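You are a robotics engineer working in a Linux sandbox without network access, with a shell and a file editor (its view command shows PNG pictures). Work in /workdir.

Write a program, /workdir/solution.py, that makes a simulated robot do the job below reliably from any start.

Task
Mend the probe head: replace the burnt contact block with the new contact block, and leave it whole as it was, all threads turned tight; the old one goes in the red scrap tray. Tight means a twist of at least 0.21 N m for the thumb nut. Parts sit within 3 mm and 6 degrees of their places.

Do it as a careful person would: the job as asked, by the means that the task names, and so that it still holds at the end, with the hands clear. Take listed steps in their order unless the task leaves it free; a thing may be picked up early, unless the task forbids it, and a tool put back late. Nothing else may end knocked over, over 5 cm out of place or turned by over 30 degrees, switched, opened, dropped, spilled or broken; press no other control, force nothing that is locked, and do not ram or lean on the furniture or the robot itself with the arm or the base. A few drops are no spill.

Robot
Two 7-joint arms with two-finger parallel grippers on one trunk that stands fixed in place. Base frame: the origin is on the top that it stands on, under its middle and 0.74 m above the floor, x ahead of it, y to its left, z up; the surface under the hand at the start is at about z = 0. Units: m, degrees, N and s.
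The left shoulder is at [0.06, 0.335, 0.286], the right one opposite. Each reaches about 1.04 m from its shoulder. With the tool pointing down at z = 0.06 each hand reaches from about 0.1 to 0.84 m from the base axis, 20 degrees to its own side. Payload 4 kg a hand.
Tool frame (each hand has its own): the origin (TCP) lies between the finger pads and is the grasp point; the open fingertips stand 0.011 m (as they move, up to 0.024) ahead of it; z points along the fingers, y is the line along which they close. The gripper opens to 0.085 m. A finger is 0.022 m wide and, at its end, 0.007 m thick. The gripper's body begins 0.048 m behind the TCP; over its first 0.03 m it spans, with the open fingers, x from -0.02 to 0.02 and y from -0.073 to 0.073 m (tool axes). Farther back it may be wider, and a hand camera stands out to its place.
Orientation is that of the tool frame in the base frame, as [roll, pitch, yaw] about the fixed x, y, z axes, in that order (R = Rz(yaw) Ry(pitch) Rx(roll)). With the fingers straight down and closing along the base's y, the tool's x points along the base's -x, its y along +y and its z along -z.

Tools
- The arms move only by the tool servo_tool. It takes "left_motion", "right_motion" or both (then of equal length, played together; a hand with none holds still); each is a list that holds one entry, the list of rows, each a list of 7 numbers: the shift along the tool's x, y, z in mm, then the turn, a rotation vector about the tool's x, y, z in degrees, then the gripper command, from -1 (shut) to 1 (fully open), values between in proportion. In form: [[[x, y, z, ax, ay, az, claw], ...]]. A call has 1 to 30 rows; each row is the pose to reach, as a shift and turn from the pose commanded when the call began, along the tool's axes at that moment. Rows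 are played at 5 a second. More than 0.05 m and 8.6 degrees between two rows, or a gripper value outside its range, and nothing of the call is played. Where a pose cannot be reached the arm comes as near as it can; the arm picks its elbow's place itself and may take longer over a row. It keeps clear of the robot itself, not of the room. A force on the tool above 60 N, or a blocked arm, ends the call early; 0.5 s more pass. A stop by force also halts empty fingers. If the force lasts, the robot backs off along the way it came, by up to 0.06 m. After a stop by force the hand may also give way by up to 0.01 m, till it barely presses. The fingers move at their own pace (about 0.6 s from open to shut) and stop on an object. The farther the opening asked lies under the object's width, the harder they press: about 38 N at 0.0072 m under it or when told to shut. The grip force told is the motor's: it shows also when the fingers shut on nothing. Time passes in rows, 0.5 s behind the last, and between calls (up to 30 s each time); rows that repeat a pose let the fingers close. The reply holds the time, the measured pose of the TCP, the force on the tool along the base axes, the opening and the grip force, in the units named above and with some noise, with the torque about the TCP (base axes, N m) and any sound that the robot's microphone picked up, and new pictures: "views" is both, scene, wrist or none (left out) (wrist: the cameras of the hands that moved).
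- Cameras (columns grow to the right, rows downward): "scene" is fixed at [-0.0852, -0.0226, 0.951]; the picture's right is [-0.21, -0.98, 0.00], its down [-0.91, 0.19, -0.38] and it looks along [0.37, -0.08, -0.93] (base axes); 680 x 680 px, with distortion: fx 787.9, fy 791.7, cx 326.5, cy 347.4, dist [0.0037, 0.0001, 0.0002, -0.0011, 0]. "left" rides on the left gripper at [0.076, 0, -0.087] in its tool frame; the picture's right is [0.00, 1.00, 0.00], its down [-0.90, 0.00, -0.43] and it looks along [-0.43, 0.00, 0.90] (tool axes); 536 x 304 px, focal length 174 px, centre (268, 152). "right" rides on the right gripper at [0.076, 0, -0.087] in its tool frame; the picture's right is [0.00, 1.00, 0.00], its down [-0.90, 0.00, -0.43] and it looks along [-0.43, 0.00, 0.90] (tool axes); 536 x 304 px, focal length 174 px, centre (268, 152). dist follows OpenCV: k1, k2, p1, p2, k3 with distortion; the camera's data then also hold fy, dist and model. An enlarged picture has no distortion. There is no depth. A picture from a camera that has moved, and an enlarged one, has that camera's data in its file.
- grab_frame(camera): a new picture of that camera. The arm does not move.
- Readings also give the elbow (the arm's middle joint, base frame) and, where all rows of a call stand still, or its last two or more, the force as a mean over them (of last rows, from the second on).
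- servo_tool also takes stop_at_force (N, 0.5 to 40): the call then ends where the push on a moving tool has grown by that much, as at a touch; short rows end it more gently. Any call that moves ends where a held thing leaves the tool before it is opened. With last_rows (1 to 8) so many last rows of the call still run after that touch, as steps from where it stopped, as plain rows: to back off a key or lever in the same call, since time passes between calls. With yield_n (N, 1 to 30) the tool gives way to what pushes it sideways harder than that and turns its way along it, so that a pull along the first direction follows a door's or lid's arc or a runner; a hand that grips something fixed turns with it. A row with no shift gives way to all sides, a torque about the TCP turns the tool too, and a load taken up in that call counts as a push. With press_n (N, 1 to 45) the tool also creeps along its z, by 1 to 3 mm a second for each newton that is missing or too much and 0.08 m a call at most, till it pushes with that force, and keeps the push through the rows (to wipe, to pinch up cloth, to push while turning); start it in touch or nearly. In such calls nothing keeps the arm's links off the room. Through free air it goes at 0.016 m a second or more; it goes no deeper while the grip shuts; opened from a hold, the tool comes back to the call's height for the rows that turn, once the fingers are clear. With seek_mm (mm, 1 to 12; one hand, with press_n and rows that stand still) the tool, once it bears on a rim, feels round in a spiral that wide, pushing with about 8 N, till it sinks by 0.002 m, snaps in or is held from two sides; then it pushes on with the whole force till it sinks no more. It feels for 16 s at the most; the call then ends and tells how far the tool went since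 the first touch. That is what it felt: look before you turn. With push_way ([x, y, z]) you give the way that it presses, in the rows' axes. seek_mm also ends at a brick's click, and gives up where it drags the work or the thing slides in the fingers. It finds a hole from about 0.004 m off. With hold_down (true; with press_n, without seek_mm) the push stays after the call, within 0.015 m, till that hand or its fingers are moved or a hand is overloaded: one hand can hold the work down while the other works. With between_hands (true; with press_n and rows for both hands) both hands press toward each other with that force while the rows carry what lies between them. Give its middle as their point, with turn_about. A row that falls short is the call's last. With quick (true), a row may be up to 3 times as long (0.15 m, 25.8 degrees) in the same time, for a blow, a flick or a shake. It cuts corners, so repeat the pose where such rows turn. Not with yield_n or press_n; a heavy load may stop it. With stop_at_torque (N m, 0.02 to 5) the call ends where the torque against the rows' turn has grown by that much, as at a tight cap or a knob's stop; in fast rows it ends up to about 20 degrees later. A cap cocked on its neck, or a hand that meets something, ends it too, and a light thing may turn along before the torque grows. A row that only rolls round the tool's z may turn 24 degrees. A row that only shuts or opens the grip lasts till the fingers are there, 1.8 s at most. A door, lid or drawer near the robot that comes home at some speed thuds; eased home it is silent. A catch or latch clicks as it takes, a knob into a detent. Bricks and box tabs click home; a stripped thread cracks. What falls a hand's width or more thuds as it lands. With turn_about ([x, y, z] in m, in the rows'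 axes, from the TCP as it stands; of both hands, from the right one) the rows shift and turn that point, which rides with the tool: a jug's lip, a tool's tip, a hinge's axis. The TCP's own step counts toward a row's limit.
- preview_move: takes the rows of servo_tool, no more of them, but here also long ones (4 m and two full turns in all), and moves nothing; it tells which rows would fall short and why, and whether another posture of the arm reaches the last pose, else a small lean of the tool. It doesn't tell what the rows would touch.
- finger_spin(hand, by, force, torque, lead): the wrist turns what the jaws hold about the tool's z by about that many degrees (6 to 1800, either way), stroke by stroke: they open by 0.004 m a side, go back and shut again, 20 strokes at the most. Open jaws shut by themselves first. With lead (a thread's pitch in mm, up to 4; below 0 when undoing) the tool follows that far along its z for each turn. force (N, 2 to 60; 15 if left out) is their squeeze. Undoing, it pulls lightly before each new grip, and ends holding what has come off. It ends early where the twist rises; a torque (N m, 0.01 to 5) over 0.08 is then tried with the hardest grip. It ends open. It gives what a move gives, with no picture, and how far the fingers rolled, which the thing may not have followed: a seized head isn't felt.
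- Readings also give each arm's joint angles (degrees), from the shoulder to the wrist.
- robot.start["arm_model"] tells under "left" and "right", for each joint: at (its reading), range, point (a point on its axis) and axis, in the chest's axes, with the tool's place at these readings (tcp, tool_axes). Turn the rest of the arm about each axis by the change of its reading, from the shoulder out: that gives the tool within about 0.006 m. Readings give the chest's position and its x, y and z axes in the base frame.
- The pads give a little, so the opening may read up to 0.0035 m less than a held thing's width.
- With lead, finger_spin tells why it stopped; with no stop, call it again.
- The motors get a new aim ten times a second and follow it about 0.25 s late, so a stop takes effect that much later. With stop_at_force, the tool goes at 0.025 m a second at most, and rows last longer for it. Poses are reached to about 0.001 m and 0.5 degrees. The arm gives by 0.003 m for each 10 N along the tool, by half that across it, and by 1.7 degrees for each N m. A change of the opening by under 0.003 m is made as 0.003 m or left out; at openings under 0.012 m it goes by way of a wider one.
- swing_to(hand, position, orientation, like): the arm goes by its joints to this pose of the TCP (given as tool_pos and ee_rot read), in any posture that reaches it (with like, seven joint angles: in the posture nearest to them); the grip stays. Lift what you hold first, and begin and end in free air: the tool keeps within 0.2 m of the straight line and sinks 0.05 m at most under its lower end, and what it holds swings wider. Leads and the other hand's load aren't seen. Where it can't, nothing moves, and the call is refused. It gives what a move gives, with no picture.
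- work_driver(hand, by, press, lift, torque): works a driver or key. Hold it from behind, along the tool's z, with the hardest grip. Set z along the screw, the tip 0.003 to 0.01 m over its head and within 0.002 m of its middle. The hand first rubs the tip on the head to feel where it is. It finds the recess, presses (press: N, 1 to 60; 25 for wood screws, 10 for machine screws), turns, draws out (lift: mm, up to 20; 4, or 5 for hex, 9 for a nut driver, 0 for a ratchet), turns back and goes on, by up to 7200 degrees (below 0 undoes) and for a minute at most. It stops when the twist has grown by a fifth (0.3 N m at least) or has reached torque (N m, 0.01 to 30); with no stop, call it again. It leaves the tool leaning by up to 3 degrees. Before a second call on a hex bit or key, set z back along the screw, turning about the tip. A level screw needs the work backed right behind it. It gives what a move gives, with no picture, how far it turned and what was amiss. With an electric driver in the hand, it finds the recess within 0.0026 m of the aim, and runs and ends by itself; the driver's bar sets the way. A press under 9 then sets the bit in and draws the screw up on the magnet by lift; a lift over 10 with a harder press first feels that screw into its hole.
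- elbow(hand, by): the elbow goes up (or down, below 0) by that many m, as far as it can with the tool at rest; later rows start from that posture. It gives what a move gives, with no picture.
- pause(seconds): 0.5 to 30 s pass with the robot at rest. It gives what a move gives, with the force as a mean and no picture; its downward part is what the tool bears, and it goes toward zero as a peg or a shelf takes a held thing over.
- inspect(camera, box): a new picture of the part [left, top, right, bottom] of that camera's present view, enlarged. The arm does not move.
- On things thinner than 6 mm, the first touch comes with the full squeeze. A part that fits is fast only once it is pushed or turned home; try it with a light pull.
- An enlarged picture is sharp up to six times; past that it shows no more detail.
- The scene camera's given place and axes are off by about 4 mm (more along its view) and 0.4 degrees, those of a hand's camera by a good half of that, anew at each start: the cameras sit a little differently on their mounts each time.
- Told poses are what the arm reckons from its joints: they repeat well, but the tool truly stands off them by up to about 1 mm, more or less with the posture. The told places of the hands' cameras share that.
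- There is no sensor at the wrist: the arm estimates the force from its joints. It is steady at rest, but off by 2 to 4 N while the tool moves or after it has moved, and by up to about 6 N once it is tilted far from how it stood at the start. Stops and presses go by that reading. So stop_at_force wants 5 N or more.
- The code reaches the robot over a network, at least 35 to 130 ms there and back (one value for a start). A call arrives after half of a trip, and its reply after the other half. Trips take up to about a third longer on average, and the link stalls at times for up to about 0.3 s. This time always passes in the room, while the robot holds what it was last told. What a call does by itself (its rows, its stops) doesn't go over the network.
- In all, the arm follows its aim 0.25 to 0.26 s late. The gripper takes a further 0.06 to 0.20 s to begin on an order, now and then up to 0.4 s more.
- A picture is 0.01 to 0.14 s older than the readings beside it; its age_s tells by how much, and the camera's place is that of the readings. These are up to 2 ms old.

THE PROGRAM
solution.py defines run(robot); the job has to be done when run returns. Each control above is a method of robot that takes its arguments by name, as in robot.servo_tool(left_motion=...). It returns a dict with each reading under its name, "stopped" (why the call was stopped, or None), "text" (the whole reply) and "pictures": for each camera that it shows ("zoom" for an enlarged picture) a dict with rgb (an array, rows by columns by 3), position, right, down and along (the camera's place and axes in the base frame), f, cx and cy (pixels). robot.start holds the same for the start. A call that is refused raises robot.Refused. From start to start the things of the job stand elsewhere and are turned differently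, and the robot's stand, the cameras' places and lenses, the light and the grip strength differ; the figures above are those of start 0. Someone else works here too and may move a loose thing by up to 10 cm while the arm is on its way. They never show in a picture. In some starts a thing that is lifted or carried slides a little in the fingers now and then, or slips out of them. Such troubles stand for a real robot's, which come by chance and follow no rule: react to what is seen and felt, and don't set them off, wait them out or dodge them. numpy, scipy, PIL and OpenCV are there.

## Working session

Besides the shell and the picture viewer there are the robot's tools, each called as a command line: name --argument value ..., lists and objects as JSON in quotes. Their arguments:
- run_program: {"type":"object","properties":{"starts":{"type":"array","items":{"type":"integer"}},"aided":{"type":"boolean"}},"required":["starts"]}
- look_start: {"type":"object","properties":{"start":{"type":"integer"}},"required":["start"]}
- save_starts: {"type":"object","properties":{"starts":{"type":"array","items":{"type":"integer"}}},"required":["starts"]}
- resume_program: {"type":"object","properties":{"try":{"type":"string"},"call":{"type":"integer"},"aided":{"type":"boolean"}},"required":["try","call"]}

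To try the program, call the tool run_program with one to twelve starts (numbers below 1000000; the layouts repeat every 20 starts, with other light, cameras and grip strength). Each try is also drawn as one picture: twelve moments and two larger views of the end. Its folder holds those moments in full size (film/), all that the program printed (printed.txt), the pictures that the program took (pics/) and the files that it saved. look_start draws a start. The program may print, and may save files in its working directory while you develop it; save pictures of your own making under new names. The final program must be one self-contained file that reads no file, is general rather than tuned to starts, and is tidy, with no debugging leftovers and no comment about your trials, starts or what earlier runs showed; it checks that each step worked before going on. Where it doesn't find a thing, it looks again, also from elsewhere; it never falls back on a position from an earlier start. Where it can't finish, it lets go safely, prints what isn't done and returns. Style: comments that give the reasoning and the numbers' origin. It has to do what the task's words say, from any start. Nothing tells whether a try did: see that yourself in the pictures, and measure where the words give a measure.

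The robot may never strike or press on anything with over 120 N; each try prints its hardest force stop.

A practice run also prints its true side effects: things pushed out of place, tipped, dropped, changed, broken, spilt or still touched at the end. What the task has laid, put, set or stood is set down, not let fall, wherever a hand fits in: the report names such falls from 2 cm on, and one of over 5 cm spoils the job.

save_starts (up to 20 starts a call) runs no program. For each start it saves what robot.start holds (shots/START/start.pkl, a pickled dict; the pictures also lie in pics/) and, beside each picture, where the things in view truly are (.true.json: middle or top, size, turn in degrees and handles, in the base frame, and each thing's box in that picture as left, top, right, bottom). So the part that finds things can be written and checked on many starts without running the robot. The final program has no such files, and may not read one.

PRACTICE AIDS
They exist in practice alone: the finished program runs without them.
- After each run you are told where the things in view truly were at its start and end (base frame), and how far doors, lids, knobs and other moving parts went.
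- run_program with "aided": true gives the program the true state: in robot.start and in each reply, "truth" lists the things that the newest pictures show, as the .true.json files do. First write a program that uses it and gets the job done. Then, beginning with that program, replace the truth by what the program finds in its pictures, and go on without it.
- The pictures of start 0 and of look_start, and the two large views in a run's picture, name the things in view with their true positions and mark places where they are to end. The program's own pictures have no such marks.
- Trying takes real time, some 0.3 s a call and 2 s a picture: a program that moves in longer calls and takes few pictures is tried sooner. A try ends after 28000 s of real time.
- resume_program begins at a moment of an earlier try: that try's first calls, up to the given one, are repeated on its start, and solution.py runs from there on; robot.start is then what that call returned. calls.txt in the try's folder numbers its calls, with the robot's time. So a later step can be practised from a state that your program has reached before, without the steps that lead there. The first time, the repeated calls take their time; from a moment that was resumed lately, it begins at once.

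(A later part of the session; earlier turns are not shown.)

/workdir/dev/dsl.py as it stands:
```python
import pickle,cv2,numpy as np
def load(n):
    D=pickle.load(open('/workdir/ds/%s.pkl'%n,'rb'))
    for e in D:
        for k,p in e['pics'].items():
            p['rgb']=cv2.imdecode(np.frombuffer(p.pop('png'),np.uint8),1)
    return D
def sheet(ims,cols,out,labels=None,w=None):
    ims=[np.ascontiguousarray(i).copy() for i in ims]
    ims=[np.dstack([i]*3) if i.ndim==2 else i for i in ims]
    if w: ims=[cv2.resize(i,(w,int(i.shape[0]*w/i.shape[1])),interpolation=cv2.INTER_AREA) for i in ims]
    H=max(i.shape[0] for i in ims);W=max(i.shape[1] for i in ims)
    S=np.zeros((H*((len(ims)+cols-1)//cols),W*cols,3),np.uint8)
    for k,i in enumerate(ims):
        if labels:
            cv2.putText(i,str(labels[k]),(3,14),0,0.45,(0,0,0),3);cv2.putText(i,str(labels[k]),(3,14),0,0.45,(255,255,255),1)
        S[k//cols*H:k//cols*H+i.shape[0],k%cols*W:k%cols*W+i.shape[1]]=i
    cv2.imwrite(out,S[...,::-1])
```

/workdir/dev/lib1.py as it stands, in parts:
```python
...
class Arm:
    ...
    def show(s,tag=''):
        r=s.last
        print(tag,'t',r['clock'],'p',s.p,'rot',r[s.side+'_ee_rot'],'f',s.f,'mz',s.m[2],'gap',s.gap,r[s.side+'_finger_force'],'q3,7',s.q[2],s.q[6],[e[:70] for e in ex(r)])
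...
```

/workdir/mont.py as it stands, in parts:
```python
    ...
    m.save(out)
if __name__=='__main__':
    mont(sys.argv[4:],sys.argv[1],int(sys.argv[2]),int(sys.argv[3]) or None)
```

View /tmp/a.png

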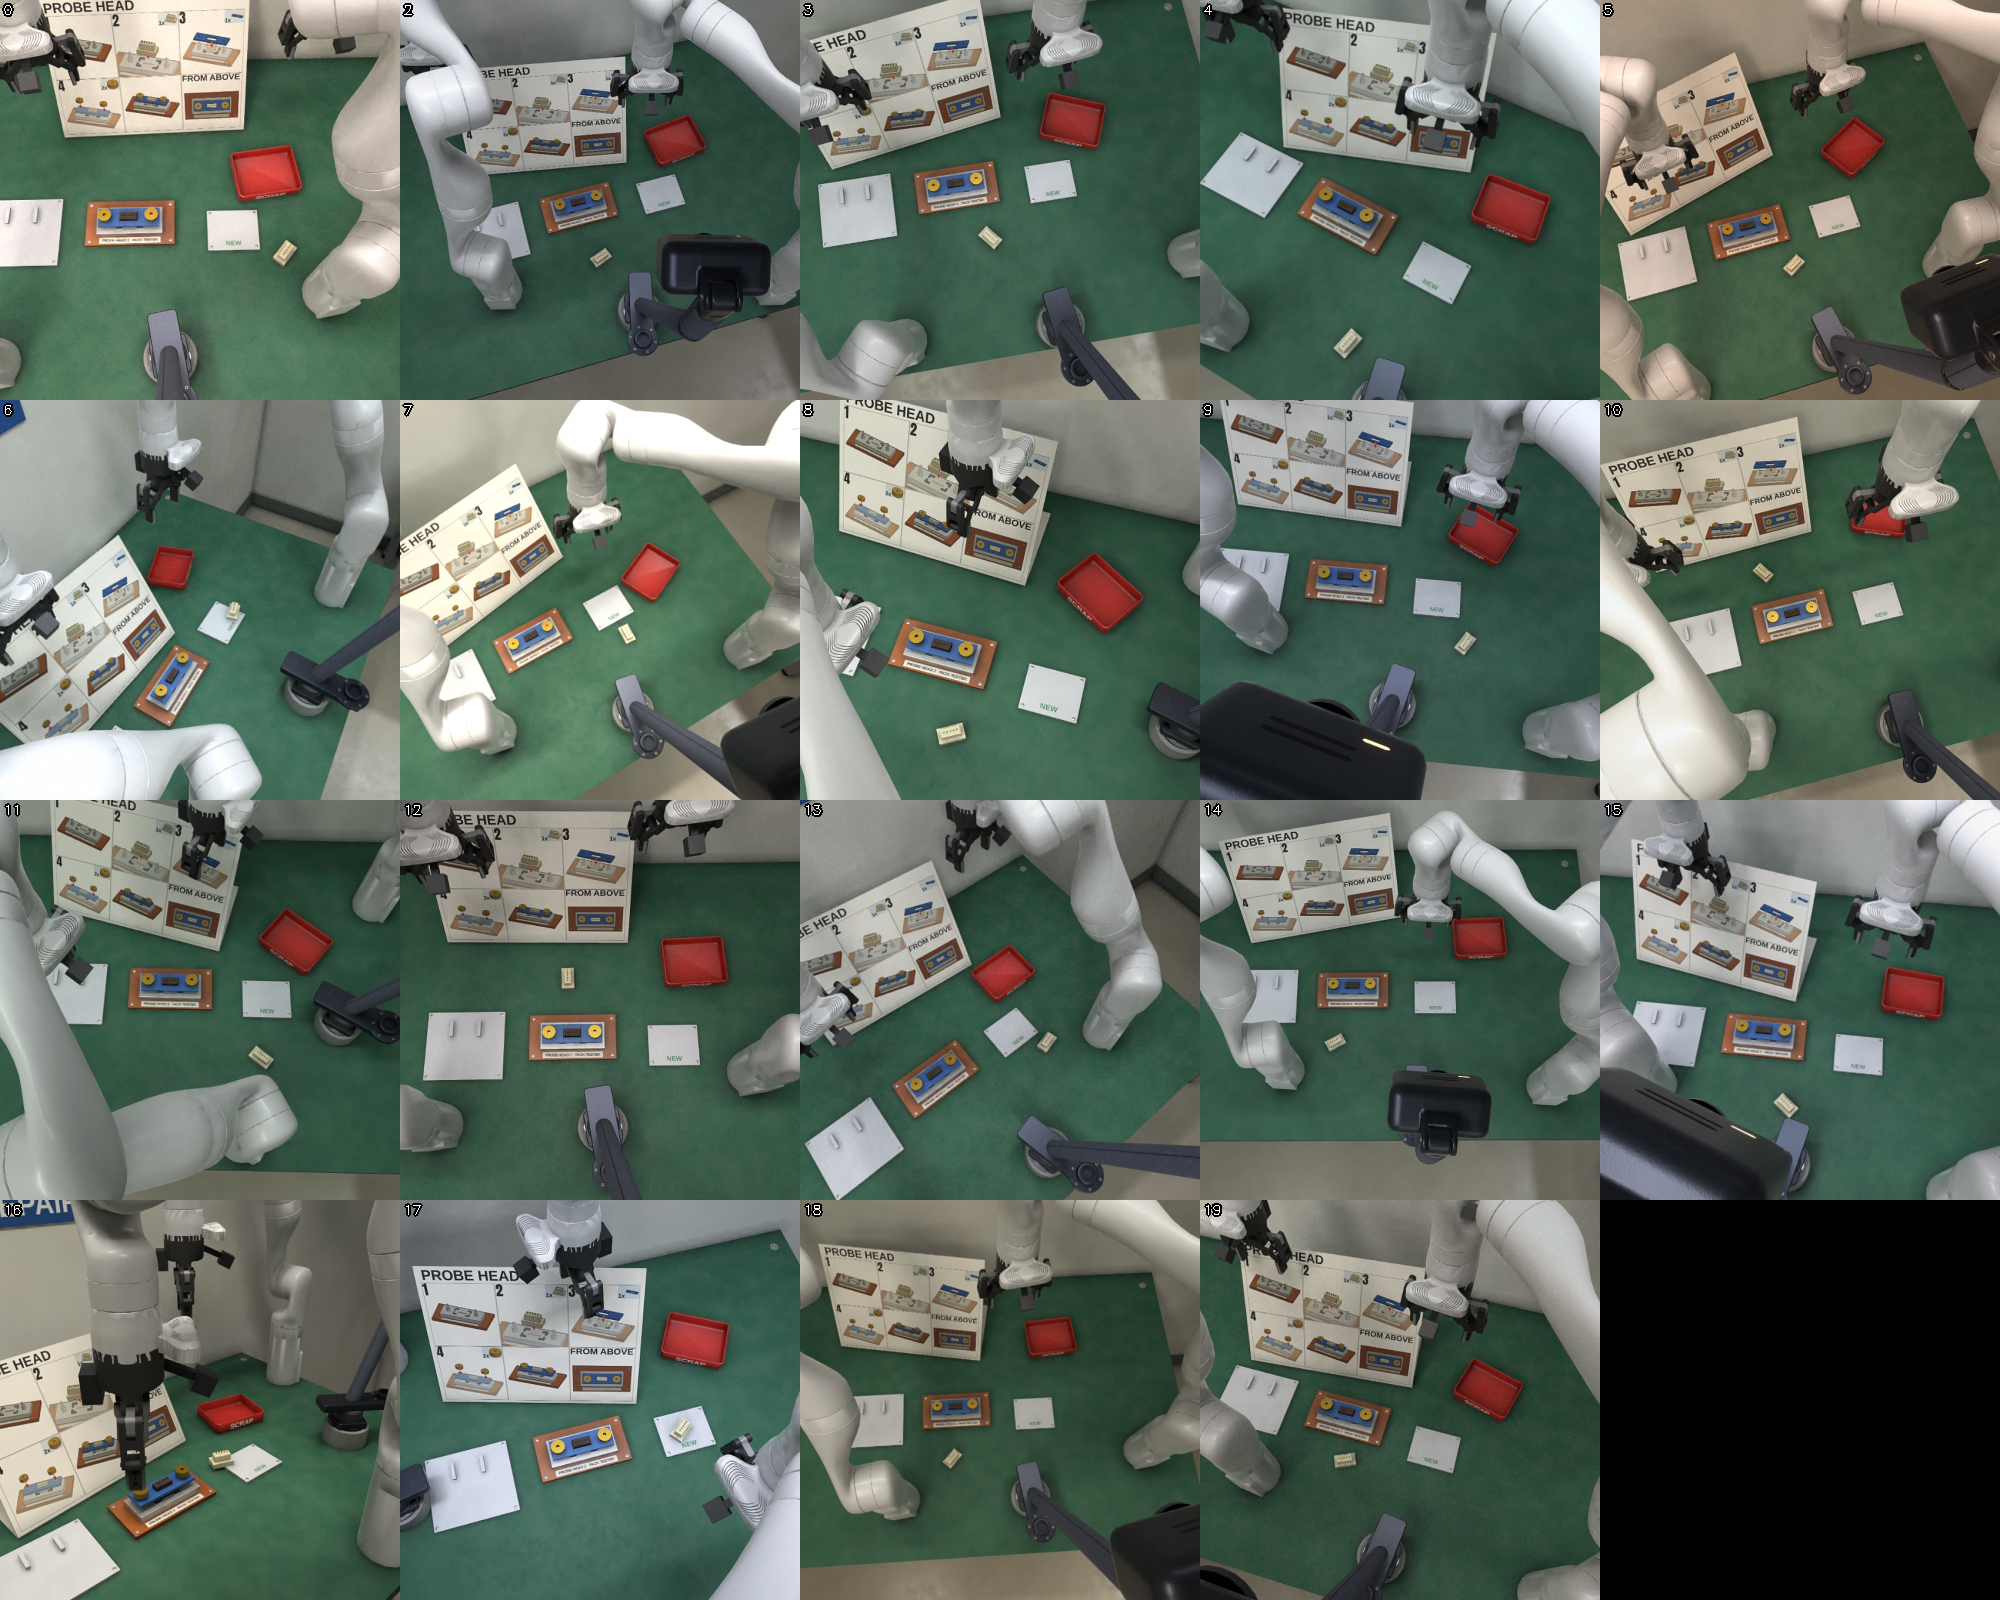

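View /tmp/b.png

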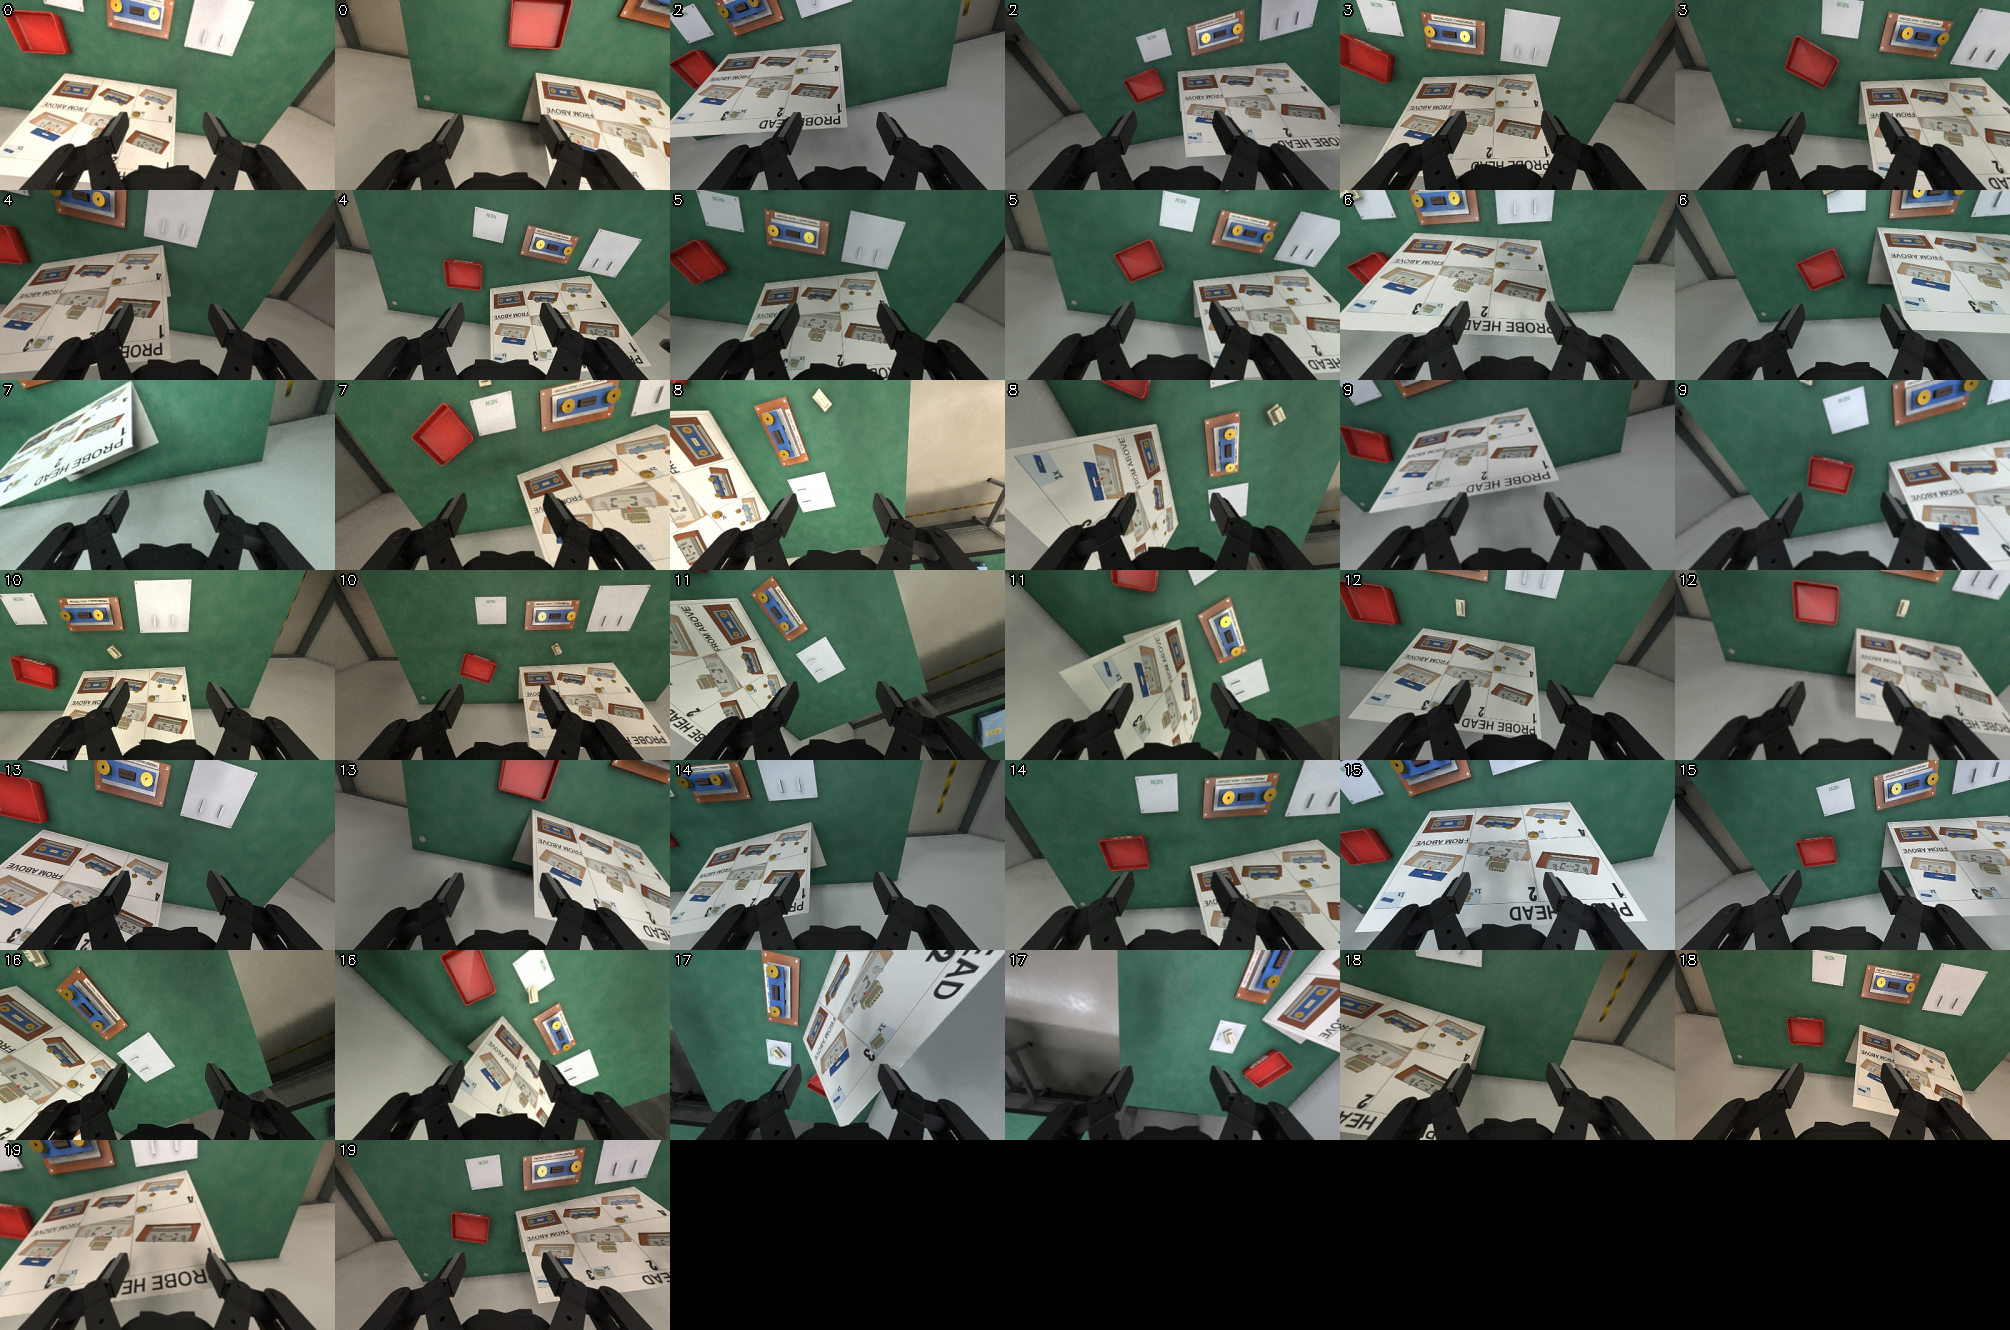

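```bash
cd /workdir/dev; cat ../runs/016_start4/printed.txt | cut -c1-260; grep -h held ../runs/016_start5/printed.txt; cat > col.py <<'E'
from dsl import *
import json
from scipy.spatial.transform import Rotation as Rot
S=[0]+list(range(2,20))
def proj(p,P):
    d=np.asarray(P)-p['position']; z=d@p['along']
    return np.stack([p['cx']+p['f']*(d@p['right'])/z,p['cy']+p.get('fy',p['f'])*(d@p['down'])/z],-1)
out={}
sizes=set()
for s in S:
    T=pickle.load(open('../shots/%d/start.pkl'%s,'rb'))
    for k,p in T['pictures'].items():
        th=[t for t in json.load(open('../shots/%d/pics/000_%s.true.json'%(s,k)))['things'] if 'centre' in t]
        im=p['rgb'].astype(float)+2
        ab=np.dstack([np.log(im[...,0]/im[...,1]),np.log(im[...,2]/im[...,1]),np.log(im[...,1])])
        m=(ab[...,0]<-0.3)&(ab[...,1]<-0.1); mat=np.median(ab[m],0); out.setdefault('mat',[]).append([*mat,*mat])
        for t in th:
            sizes.add((t['name'],*t['size']))
            R=Rot.from_euler('z',t['yaw'],degrees=True).as_matrix()
            pts={'clamp plate':{'blue':[.026,0,.003],'board':[0,.04,-.029],'white':[.224,0,-.033]},'thumb nut':{'nut':[0.009,0,.008]},'new contact block':{'cream':[0.02,0.0,-.004]},'burnt contact block':{'burnt':[0,0.004,.012]},'red scrap tray':{'red':[0,0,-.01]},'leaflet':{'paper':[0.0,-0.085,-.11]}}[t['name']]
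            for n,q in pts.items():
                u,v=proj(p,t['centre']+R@q).astype(int)
                if 2<u<im.shape[1]-2 and 2<v<(678 if k=='scene' else 170):
                    c=np.median(ab[v-1:v+2,u-1:u+2].reshape(-1,3),0); out.setdefault(n,[]).append([*c,*(c-mat)])
np.set_printoptions(precision=2,suppress=True,linewidth=200)
for n,v in out.items():
    q=np.percentile(v,[3,15,50,85,97],axis=0).T; print(n,len(v),'abs',q[0],q[1],q[2]);print('      rel',q[3],q[4],q[5])
print(sizes); print({k:v for k,v in T['pictures']['scene'].items() if k!='rgb'})
E
python3 col.py
```

```text
LOST t 186.1 p [0.4067 0.2172 0.1048] rot [-179.8, 0.0, 102.6] f [-1.6 -0.2  1.3] mz 0.14 gap 0.0 33.9 q3,7 7.9 48.8 ['stopped in row 9 (right hand): the held thing left the tool; the comma']
thumb nut [0.44, 0.216, 0.008, 100.0, 0]
held thumb nut [-0.6 -0.8 -0.2] [100.0, 0]
put [[0.427, 0.213, 0.008, 101.0, 0], [0.333, 0.133, 0.05, -102.0, 0]]
held thumb nut [0.2 0.2 0.6] [180.0, 0]
put [[0.427, 0.213, 0.008, 101.0, 0], [0.416, 0.165, 0.008, 179.0, 0]]
clamp plate [0.343, 0.181, 0.039, -102.0, 0]
held clamp plate [0.  0.1 0.3] [-101.0, 1]
put [[0.282, -0.036, 0.009, -102.0, 0]]
burnt contact block [0.343, 0.18, 0.041, -102.0, 0]
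held burnt contact block [-0.4  0.2 -3.6] [173.0, 0]
put [[0.453, -0.142, 0.021, 173.0, 0]]
new contact block [0.094, 0.092, 0.017, 156.0, 0]
held new contact block [-0.4 -0.1 -4.2] [78.0, 0]
put [[0.343, 0.18, 0.041, 78.0, 0]]
clamp plate [0.282, -0.036, 0.009, -102.0, 0]
held clamp plate [ 0.2  0.8 -0.2] [-102.0, 0]
put [[0.343, 0.181, 0.039, -102.0, 0]]
thumb nut [0.427, 0.213, 0.008, 101.0, 0]
held thumb nut [ 1.   0.1 -5. ] [-110.0, 1]
on stud [0.354, 0.227, 0.058, -110.0, 1] 0.0806
run down [0.353, 0.227, 0.051, 130.0, 0]
thumb nut [0.416, 0.165, 0.008, 179.0, 0]
held thumb nut [ 1.6  0.2 -4.6] [-68.0, 0]
on stud [0.333, 0.133, 0.056, -68.0, 0] 0.0789
run down [0.333, 0.133, 0.05, 171.0, 0]
curve 41.7 130.0 -15/-15/0.15/280 -30/-30/0.05/280 -44/-44/0.07/280 -59/-60/0.17/280 -74/-74/0.13/280 -89/-89/0.13/280 -104/-104/0.12/280 -120/-120/-0.02/280 -134/-134/0.08/280 -150/-150/0.27/280 -165/-165/0.28/280 -179/-179/0.16/280 164/165/0.06/280 150/151/0
curve 42.0 171.0 -14/-15/0.11/268 -30/-30/0.22/268 -44/-45/0.13/268 -60/-60/0.09/268 -75/-76/0.23/268 -90/-91/0.29/268 -105/-106/0.16/268 -119/-122/0.18/268 -135/-138/0.11/268 -150/-156/0.11/260 -165/-171/0.13/260 -180/175/0.33/260 165/160/0.25/260 150/145/0.3
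curve 42.5 -79.0 -14/-9/0.19/260 -29/-24/0.14/260 -44/-39/0.09/260 -59/-54/0.31/260 -74/-68/0.13/260 -89/-83/0.23/260 -104/-98/0.20/260 -119/-113/0.28/256 -134/-127/0.30/256 -149/-142/0.34/256 -164/-157/0.26/260 -179/-171/0.71/260 165/175/0.46/260 150/161/0.82
curve 42.0 -44.0 -15/0/-0.07/268 -28/-1/0.79/268 -44/-1/0.51/280 -60/-1/0.10/272 -74/-2/0.67/264 -89/-2/0.24/280 -105/-2/0.03/272 -119/-3/0.62/264 -134/-3/0.29/280 -149/-3/-0.08/272 -164/-4/0.34/264 -179/-5/0.28/276 164/-5/-0.01/272 151/-5/0.62/260
curve 42.2 82.0 -14/-1/0.34/280 -29/-1/0.12/272 -43/-4/0.55/260 -58/-17/0.71/264 -74/-18/0.42/280 -89/-18/0.14/272 -103/-19/0.79/264 -119/-19/0.20/276 -134/-19/0.24/272 -148/-20/0.62/260 -164/-20/0.37/276 -179/-20/0.09/276 166/-21/0.43/260 150/-21/0.38/276
curve 41.7 -49.0 -14/0/0.09/268 -29/-1/0.39/268 -44/-1/0.39/280 -60/-1/-0.05/272 -74/-2/0.81/268 -89/-2/0.40/280 -105/-2/-0.06/272 -118/-3/0.64/264 -134/-3/0.45/280 -150/-3/0.27/272 -164/-4/0.43/264 -179/-4/0.52/276 165/-4/0.10/272 151/-5/0.59/260
real 698.8757326602936
held thumb nut [ 0.   0.2 -2.4] [-123.0, 0]
held thumb nut [-1.  -1.9  0.5] [12.0, 1]
held clamp plate [-0.5  0.2 -0.1] [-100.0, 0]
held burnt contact block [ 0.1  0.4 -0.4] [-159.0, 0]
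held new contact block [-0.8 -0.4 -0.8] [80.0, 0]
held clamp plate [-1.   0.9 -0.8] [-100.0, 1]
held thumb nut [-0.6  0.2 -7.2] [-2.0, 7]
held thumb nut [ 0.6 -0.8 -6.5] [148.0, 1]
mat 57 abs [-0.55 -0.52 -0.47 -0.43 -0.4 ] [-0.32 -0.29 -0.24 -0.18 -0.15] [4.32 4.38 4.49 4.66 4.75]
      rel [-0.55 -0.52 -0.47 -0.43 -0.4 ] [-0.32 -0.29 -0.24 -0.18 -0.15] [4.32 4.38 4.49 4.66 4.75]
cream 28 abs [-0.28 -0.02  0.03  0.06  0.09] [-0.26 -0.24 -0.19 -0.14 -0.07] [4.44 4.81 5.06 5.43 5.47]
      rel [0.18 0.44 0.5  0.52 0.52] [-0.01  0.01  0.06  0.08  0.08] [-0.19  0.29  0.64  0.77  0.82]
blue 47 abs [-0.51 -0.46 -0.32 -0.02  0.17] [-0.77  0.14  0.39  0.47  0.51] [4.3  4.38 4.6  4.76 5.07]
      rel [-0.03  0.03  0.14  0.42  0.7 ] [-0.58  0.4   0.63  0.69  0.71] [-0.16 -0.06  0.04  0.24  0.48]
board 55 abs [-0.26  0.15  0.37  0.47  0.53] [-0.47 -0.38 -0.22 -0.14  0.35] [4.06 4.26 4.45 4.68 4.78]
      rel [0.18 0.65 0.86 0.93 0.97] [-0.2  -0.13 -0.01  0.1   0.57] [-0.32 -0.21 -0.07  0.1   0.17]
white 41 abs [-0.06 -0.05 -0.02  0.03  0.06] [-0.09 -0.06  0.    0.04  0.07] [5.08 5.13 5.28 5.41 5.45]
      rel [0.43 0.45 0.47 0.49 0.51] [0.05 0.23 0.24 0.25 0.26] [0.65 0.72 0.8  0.84 0.95]
nut 93 abs [-0.15  0.03  0.2   0.26  0.3 ] [-1.16 -1.08 -0.94 -0.43  0.02] [4.39 4.7  5.   5.33 5.49]
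      rel [0.33 0.5  0.69 0.72 0.74] [-0.88 -0.82 -0.75 -0.22  0.31] [-0.04  0.15  0.48  0.85  1.03]
burnt 48 abs [-0.17  0.11  0.15  0.21  0.24] [-0.21 -0.18 -0.13 -0.02  0.28] [3.88 3.97 4.13 4.37 4.44]
      rel [0.27 0.59 0.63 0.66 0.68] [0.09 0.1  0.11 0.19 0.5 ] [-0.52 -0.45 -0.36 -0.28  0.05]
red 46 abs [0.7  0.98 1.16 1.31 1.39] [-0.22 -0.19 -0.11 -0.03 -0.02] [3.65 3.76 3.92 4.26 4.72]
      rel [1.13 1.43 1.65 1.79 1.88] [0.05 0.09 0.12 0.17 0.2 ] [-0.79 -0.73 -0.56 -0.31  0.13]
paper 53 abs [-0.04 -0.03  0.01  0.05  0.08] [-0.13 -0.11 -0.07 -0.02  0.  ] [5.03 5.08 5.2  5.34 5.5 ]
      rel [0.45 0.47 0.49 0.5  0.51] [0.15 0.16 0.17 0.18 0.19] [0.61 0.65 0.71 0.75 0.81]
{('clamp plate', 0.128, 0.04, 0.006), ('burnt contact block', 0.048, 0.028, 0.033), ('leaflet', 0.42, 0.193, 0.265), ('new contact block', 0.048, 0.028, 0.033), ('red scrap tray', 0.14, 0.11, 0.03), ('thumb nut', 0.028, 0.028, 0.016)}
{'position': array([-0.07, -0.05,  0.98]), 'right': array([ 0.39, -0.92,  0.  ]), 'down': array([-0.84, -0.36, -0.41]), 'along': array([ 0.38,  0.16, -0.91]), 'f': 737.8, 'cx': 326.5, 'cy': 347.4, 'fy': 741.3, 'dist': array([ 0.,  0.,  0., -0.,  0.]), 'model': 'radial', 'age_s': 0.04}
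```

```bash
cd /workdir/dev; python3 -c "import matplotlib; print(matplotlib.__version__)"; cat > col2.py <<'E'
from dsl import *
ims=[]
for n in ('016_start0','016_start4','016_start5','016_start10'):
    D=load(n)
    def ab(p):
        im=cv2.GaussianBlur(p['rgb'].astype(np.float32),(0,0),1)+4
        return np.dstack([np.log(im[...,0]/im[...,1]),np.log(im[...,2]/im[...,1]),im.max(2)])
    x=ab(list(D[2]['pics'].values())[0]); m=(x[...,0]<-0.3)&(x[...,1]<-0.1); w=np.median(x[m],0)[:2]+[0.46,0.23]
    H=np.zeros((480,480));C=np.zeros((480,480,3))
    for e in D:
        if 'zoom' in e['pics']:
            p=e['pics']['zoom']; x=ab(p)
            i=np.clip(((x[...,0]-w[0])+1)*160,0,479).astype(int); j=np.clip((1-(x[...,1]-w[1]))*160,0,479).astype(int)
            np.add.at(H,(j,i),1); np.add.at(C,(j,i),p['rgb'])
    A=(C/np.maximum(H,1)[...,None]).astype(np.uint8); A[H<3]=255
    B=cv2.applyColorMap(np.clip(np.log1p(H)*26,0,255).astype(np.uint8),cv2.COLORMAP_TURBO)[...,::-1].copy()
    for I in (A,B):
        I[::80,::3]=128;I[::3,::80]=128
    ims+=[A,B]
sheet(ims,4,'/tmp/a.png')
E
python3 col2.py
```

```text
Traceback (most recent call last):
  File "<string>", line 1, in <module>
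    import matplotlib; print(matplotlib.__version__)
    ^^^^^^^^^^^^^^^^^
ModuleNotFoundError: No module named 'matplotlib'
```

View /tmp/a.png

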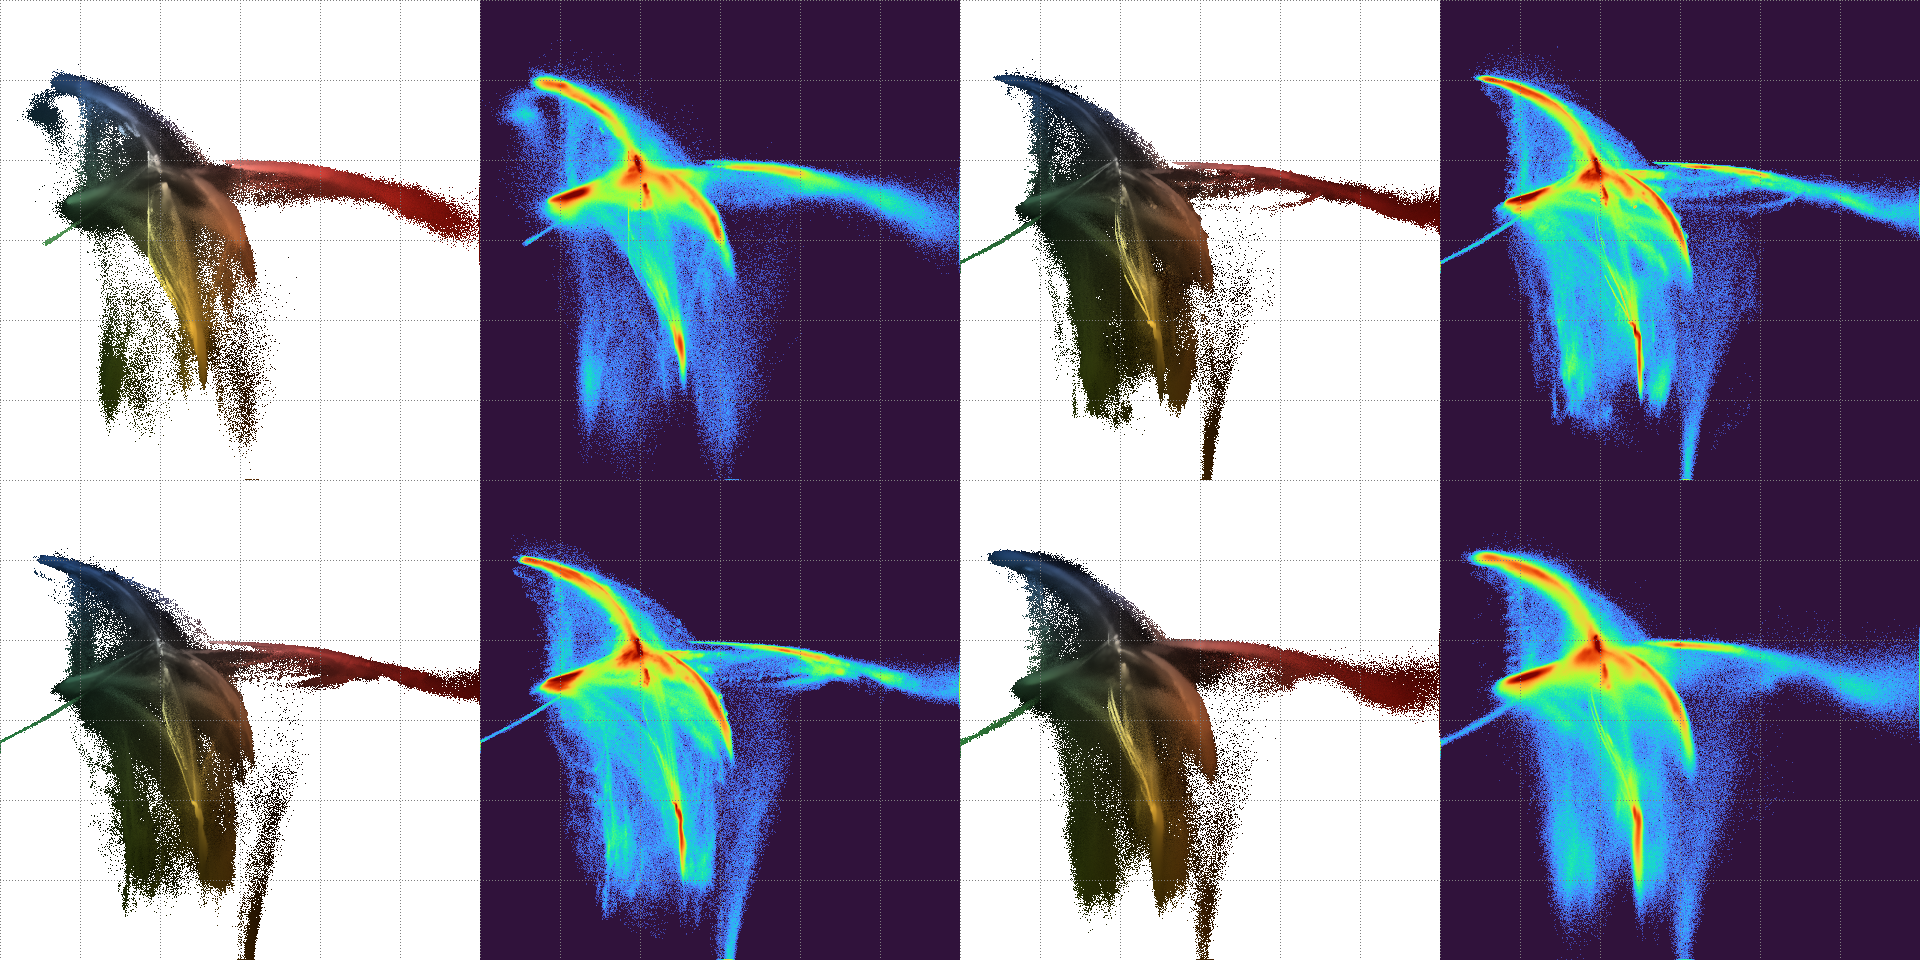

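```bash
cd /workdir/dev; cat > v0.py <<'E'
import cv2, numpy as np
from scipy import ndimage, optimize
from scipy.spatial.transform import Rotation
MM=0.001
def wrap(a,period=360.0): return (a+period/2)%period-period/2
def pose(shift=(0,0,0),turn=(0,0,0)):
    T=np.eye(4); T[:3,:3]=cv2.Rodrigues(np.radians(np.array(turn,float)))[0]; T[:3,3]=shift; return T
def apply(T,P): return np.asarray(P,float)@T[:3,:3].T+T[:3,3]
inv=np.linalg.inv; norm=np.linalg.norm
def turn_of(T): return Rotation.from_matrix(T[:3,:3]).as_rotvec(degrees=True)
def yaw_of(T): return np.degrees(np.arctan2(T[1,0],T[0,0]))
def rect(l,w,z,x=0,y=0): return np.array([[x+i*l/2,y+j*w/2,z] for i,j in ((1,1),(-1,1),(-1,-1),(1,-1))])*MM
def ring(d,z,x=0,n=16,ph=0):
    a=np.radians(ph+np.arange(n)*360/n); return np.c_[x+d/2*np.cos(a),d/2*np.sin(a),np.full(n,z)]*MM
class Shape:
    def __init__(s,colour,solids,rims=()):
        s.colour=colour; s.solids=[np.vstack(x) for x in solids]; s.rims=rims; s.corners=np.vstack(s.solids); s.radius=norm(s.corners,axis=1).max()
def mknut(d=28,b=6.6,h=12,c=14,ph=15): return Shape('brass',[[ring(d,8,0,12,ph),ring(d,8-h,0,12,ph)],[ring(c,0),ring(c,-8)]],[ring(d,8,0,12,ph),ring(b,8),ring(b,-8)])
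def mkplate(l=128,w=40,wl=37,ww=17,d=7): return Shape('blue',[[rect(l,w,3),rect(l,w,-3)]],[rect(wl,ww,3),ring(d,3,48),ring(d,3,-48)])
def mkblock(l=36,w=16,f=12,t=29,c=1.5,cz=1.5,colour='cream',L=48,W=28): return Shape(colour,[[rect(L,W,-16.5),rect(L,W,f-16.5)],[rect(l,w,-10),rect(l,w,t-cz-16.5),rect(l-2*c,w-2*c,t-16.5)]])
NUT=mknut();PLATE=mkplate();BLOCK=mkblock()
def chroma(rgb):
    im=cv2.GaussianBlur(rgb.astype(np.float32),(0,0),0.8)+4
    return np.log(im[...,0]/im[...,1]),np.log(im[...,2]/im[...,1]),im[...,1]
def cast(rgb):
    a,b,g=chroma(rgb); m=(a<-0.3)&(b<-0.1)&(b>-0.45)
    return np.median(a[m])+0.47,np.median(b[m])+0.24,np.median(g[m])
RULES=dict(
 mat=lambda a,b,g:(a<-0.27)&(b<-0.05)&(b>-0.42),
 blue=lambda a,b,g:(b>0.15)&(a<-0.1),
 red=lambda a,b,g:(a>0.45)&(b>-0.35*a),
 orange=lambda a,b,g:(a>0.15)&(a<0.65)&(b<-0.35*a)&(b>-1.5*a),
 brass=lambda a,b,g:b<-0.45+0.1*(g>2)-np.maximum(a,-0.4*a),
 cream=lambda a,b,g:(abs(a-0.02)<0.13)&(b<-0.11)&(b>-0.42)&(g>0.6),
 brown=lambda a,b,g:(a>0.08)&(a<0.45)&(b<-0.04)&(b>-0.45)&(g<0.85))
def poly_dist(poly,pts):
    h=poly[cv2.convexHull(poly.astype(np.float32),returnPoints=False)[:,0]]
    e=np.roll(h,-1,0)-h; n=np.c_[e[:,1],-e[:,0]]/(norm(e,axis=1)[:,None]+1e-12)
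    return (n@pts.T-(n*h).sum(1)[:,None]).max(0)
class View:
    def __init__(s,p,cast,E=np.eye(4)):
        s.rgb=p['rgb']; s.told=np.eye(4); s.told[:3]=np.c_[p['right'],p['down'],p['along'],p['position']]
        s.T=s.told@E; s.f=np.array([p['f'],p.get('fy',p['f'])]); s.c=np.array([p['cx'],p['cy']])-0.5
        a,b,g=chroma(s.rgb); s.abg=a-cast[0],b-cast[1],g/cast[2]; s.fingers=[]
    def mask(s,c): return RULES[c](*s.abg)
    def px(s,Q): return Q[...,:2]/np.maximum(Q[...,2:],1e-3)*s.f+s.c
    def project(s,P): return s.px(apply(inv(s.T),P))
    def edges(s,shape,T,slack,n=250):
        m=s.mask(shape.colour).astype(np.uint8); m=cv2.morphologyEx(m,cv2.MORPH_OPEN,np.ones((3,3),np.uint8))
        sc=s.f[0]/apply(inv(s.T),T[:3,3])[2]
        roi=np.zeros_like(m); cv2.fillConvexPoly(roi,cv2.convexHull(s.project(apply(T,shape.corners)).astype(np.int32)),1)
        core=roi>0; roi=cv2.distanceTransform(1-roi,cv2.DIST_L2,3)<slack*sc
        k,lab=cv2.connectedComponents(m*roi)
        cnt=np.bincount(lab[core],minlength=k); cnt[0]=0
        m=(cnt>max(0.15*cnt.max(),10))[lab].astype(np.uint8)
        if not m.any(): return np.zeros((0,2))
        cs=cv2.findContours(m,cv2.RETR_EXTERNAL,cv2.CHAIN_APPROX_NONE)[0]
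        cv2.drawContours(m,cs,-1,1,-1)
        if shape.colour=='brass':
            g=s.abg[2]; r=int(5*MM*sc); hat=cv2.morphologyEx(g,cv2.MORPH_CLOSE,np.ones((2*r+1,2*r+1),np.uint8))
            k,lab,st,_=cv2.connectedComponentsWithStats(((g<0.62*hat)&(cv2.distanceTransform(m,cv2.DIST_L2,3)>2*MM*sc)).astype(np.uint8))
            if k>1:
                i=1+st[1:,4].argmax()
                if st[i,4]>(2.5*MM*sc)**2:
                    cv2.fillConvexPoly(m,cv2.convexHull(cv2.findNonZero((lab==i).astype(np.uint8))),0)
                    cs=cv2.findContours(m,cv2.RETR_LIST,cv2.CHAIN_APPROX_NONE)[0]
        P=np.vstack(cs)[:,0]
        inner=cv2.erode(roi.astype(np.uint8),np.ones((7,7),np.uint8),borderValue=0)
        P=P[inner[P[:,1],P[:,0]]>0]
        for F in s.fingers: P=P[poly_dist(s.project(F),P)>0]
        P=P[::len(P)//n+1]
        soft=cv2.GaussianBlur(m.astype(np.float32),(0,0),2); gy,gx=np.gradient(soft)
        N=np.c_[gx[P[:,1],P[:,0]],gy[P[:,1],P[:,0]]]; N/=norm(N,axis=1)[:,None]+1e-9
        t=np.arange(-4,4.01,0.25); Q=(P[:,None]+t[:,None]*N[:,None]).astype(np.float32)
        prof=cv2.remap(cv2.GaussianBlur(s.rgb.astype(np.float32),(0,0),0.8),Q,None,cv2.INTER_CUBIC)
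        g=ndimage.gaussian_filter1d(norm(np.gradient(prof,axis=1),axis=2),2,axis=1)
        i=g.argmax(1); ok=(i>1)&(i<len(t)-2)
        return Q[np.arange(len(P)),i][ok].astype(float)
    def misfit(s,shape,T,pts,cam=None):
        M=inv(s.T if cam is None else cam)@T; eye=inv(M)[2,3]
        d=np.min([poly_dist(s.px(apply(M,S)),pts) for S in shape.solids],0)
        for r in shape.rims:
            if (eye-r[0,2])*r[0,2]>0:
                e=poly_dist(s.px(apply(M,r)),pts); d=np.where(abs(e)<abs(d),e,d)
        return d*M[2,3]/s.f[0]/MM
    def draw(s,items,pts=()):
        im=s.rgb.copy()
        for sh,T in items:
            for S in list(sh.solids)+[r for r in sh.rims if (apply(inv(T),s.T[:3,3])[2]-r[0,2])*r[0,2]>0]:
                cv2.polylines(im,[cv2.convexHull((s.project(apply(T,S))*16).astype(np.int32))],True,(255,0,255),1,cv2.LINE_AA,4)
        for F in s.fingers: cv2.polylines(im,[cv2.convexHull(s.project(F).astype(np.int32))],True,(0,200,255),1)
        for P in pts:
            for p in np.round(P).astype(int): im[np.clip(p[1],0,im.shape[0]-1),np.clip(p[0],0,im.shape[1]-1)]=(255,255,255)
        return im
def solve(f,x,scales=(2,0.6,0.2),iters=6):
    x=np.array(x,float)
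    for c in scales:
        for _ in range(iters):
            r=f(x); J=np.array([(f(x+d)-r)/0.01 for d in np.eye(len(x))*0.01]).T
            w=1/(1+(r/c)**2)**2; A=J.T@(J*w[:,None])
            d=-np.linalg.solve(A+np.eye(len(x))*0.02*c,J.T@(w*r)); x+=d
            if abs(d).max()<0.03*c: break
    return x
def nudge(x): return pose(x[:3]*MM,x[3:6])
E
cat > t1.py <<'E'
from dsl import *; from v0 import *; import sys,time
np.set_printoptions(precision=2,suppress=True,linewidth=200)
def tr(e,n): return [pose(t['centre'],[0,0,t['yaw']]) for t in e['truth'] if t['name']==n and 'centre' in t]
def pic(e): return list(e['pics'].values())[0]
def calib(D,show=None):
    cs=cast(pic(D[2])['rgb']); H0=tr(D[3],'clamp plate')[0]; H0[2,3]=0
    V=[View(pic(e),cs) for e in D if e['tag']=='cal']
    parts=lambda x:[(NUT,H0@nudge(np.r_[x[0],x[1],0,0,0,x[2]])@pose([s*0.048,0,0.05],[0,0,y])) for s,y in ((-1,x[3]),(1,x[4]))]+[(PLATE,H0@nudge(np.r_[x[5],x[6],39,0,0,x[7]]))]
    P=[[v.edges(sh,T,0.01) for sh,T in parts(np.zeros(8))] for v in V]
    f=lambda x:np.concatenate([v.misfit(sh,T,p,v.told@nudge(x[8:])) for v,ps in zip(V,P) for (sh,T),p in zip(parts(x),ps)])
    x=solve(f,np.zeros(14),(4,1.5,0.5,0.2)); E=nudge(x[8:])
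    if show is not None:
        print(x,np.median(abs(f(x))))
        for v,p in zip(V,P): v.T=v.told@E; show.append(v.draw(parts(x),p))
    return cs,E,H0@nudge(np.r_[x[0],x[1],0,0,0,x[2]])
if __name__=='__main__':
    ims=[]
    for n in ('016_start0','015_start0','016_start4','016_start5','015_start5','016_start10','015_start10'):
        D=load(n); t=time.time(); calib(D,ims if n[2]=='6' else []); print(time.time()-t)
    sheet(ims,3,'/tmp/a.png')
E
python3 t1.py
```

```text
[ -0.5   -0.     1.33  -7.3  -14.72  -0.43   0.16   1.32   1.32  -0.24  -3.36   0.24   0.12  -0.89] 0.18967480428585767
0.6517605781555176
[ -0.48  -0.02   1.43 -15.17 -14.57  -0.36   0.07   1.53   1.26  -0.27  -3.2    0.21   0.18  -0.95] 0.16320623384860444
0.6364672183990479
[  0.2   -0.07   1.07  15.03 -15.11   0.29  -0.02   1.06  -1.12  -0.23  -1.16   0.05   0.38  -0.67] 0.07989724365943743
0.6385560035705566
[ -0.77   0.78  -0.29 -14.85 -14.84  -0.75   1.02  -0.31  -0.08   0.41  -3.64   0.07   0.13   0.36] 0.12695085170850332
0.6349532604217529
[ -0.77   0.78  -0.29 -14.85 -14.84  -0.75   1.02  -0.31  -0.08   0.41  -3.64   0.07   0.13   0.36] 0.12695085170850332
0.6581451892852783
[  0.11   0.06   2.84 -15.15 -15.09   0.14  -0.02   2.92  -1.18  -1.14  -1.67   0.3    0.68  -2.66] 0.11631259459323322
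0.6714942455291748
[  0.07   0.04   1.89 -14.85 -15.03   0.11  -0.09   2.04   0.01  -0.45  -1.71   0.51   0.3   -1.84] 0.11368613001212559
0.6588525772094727
```

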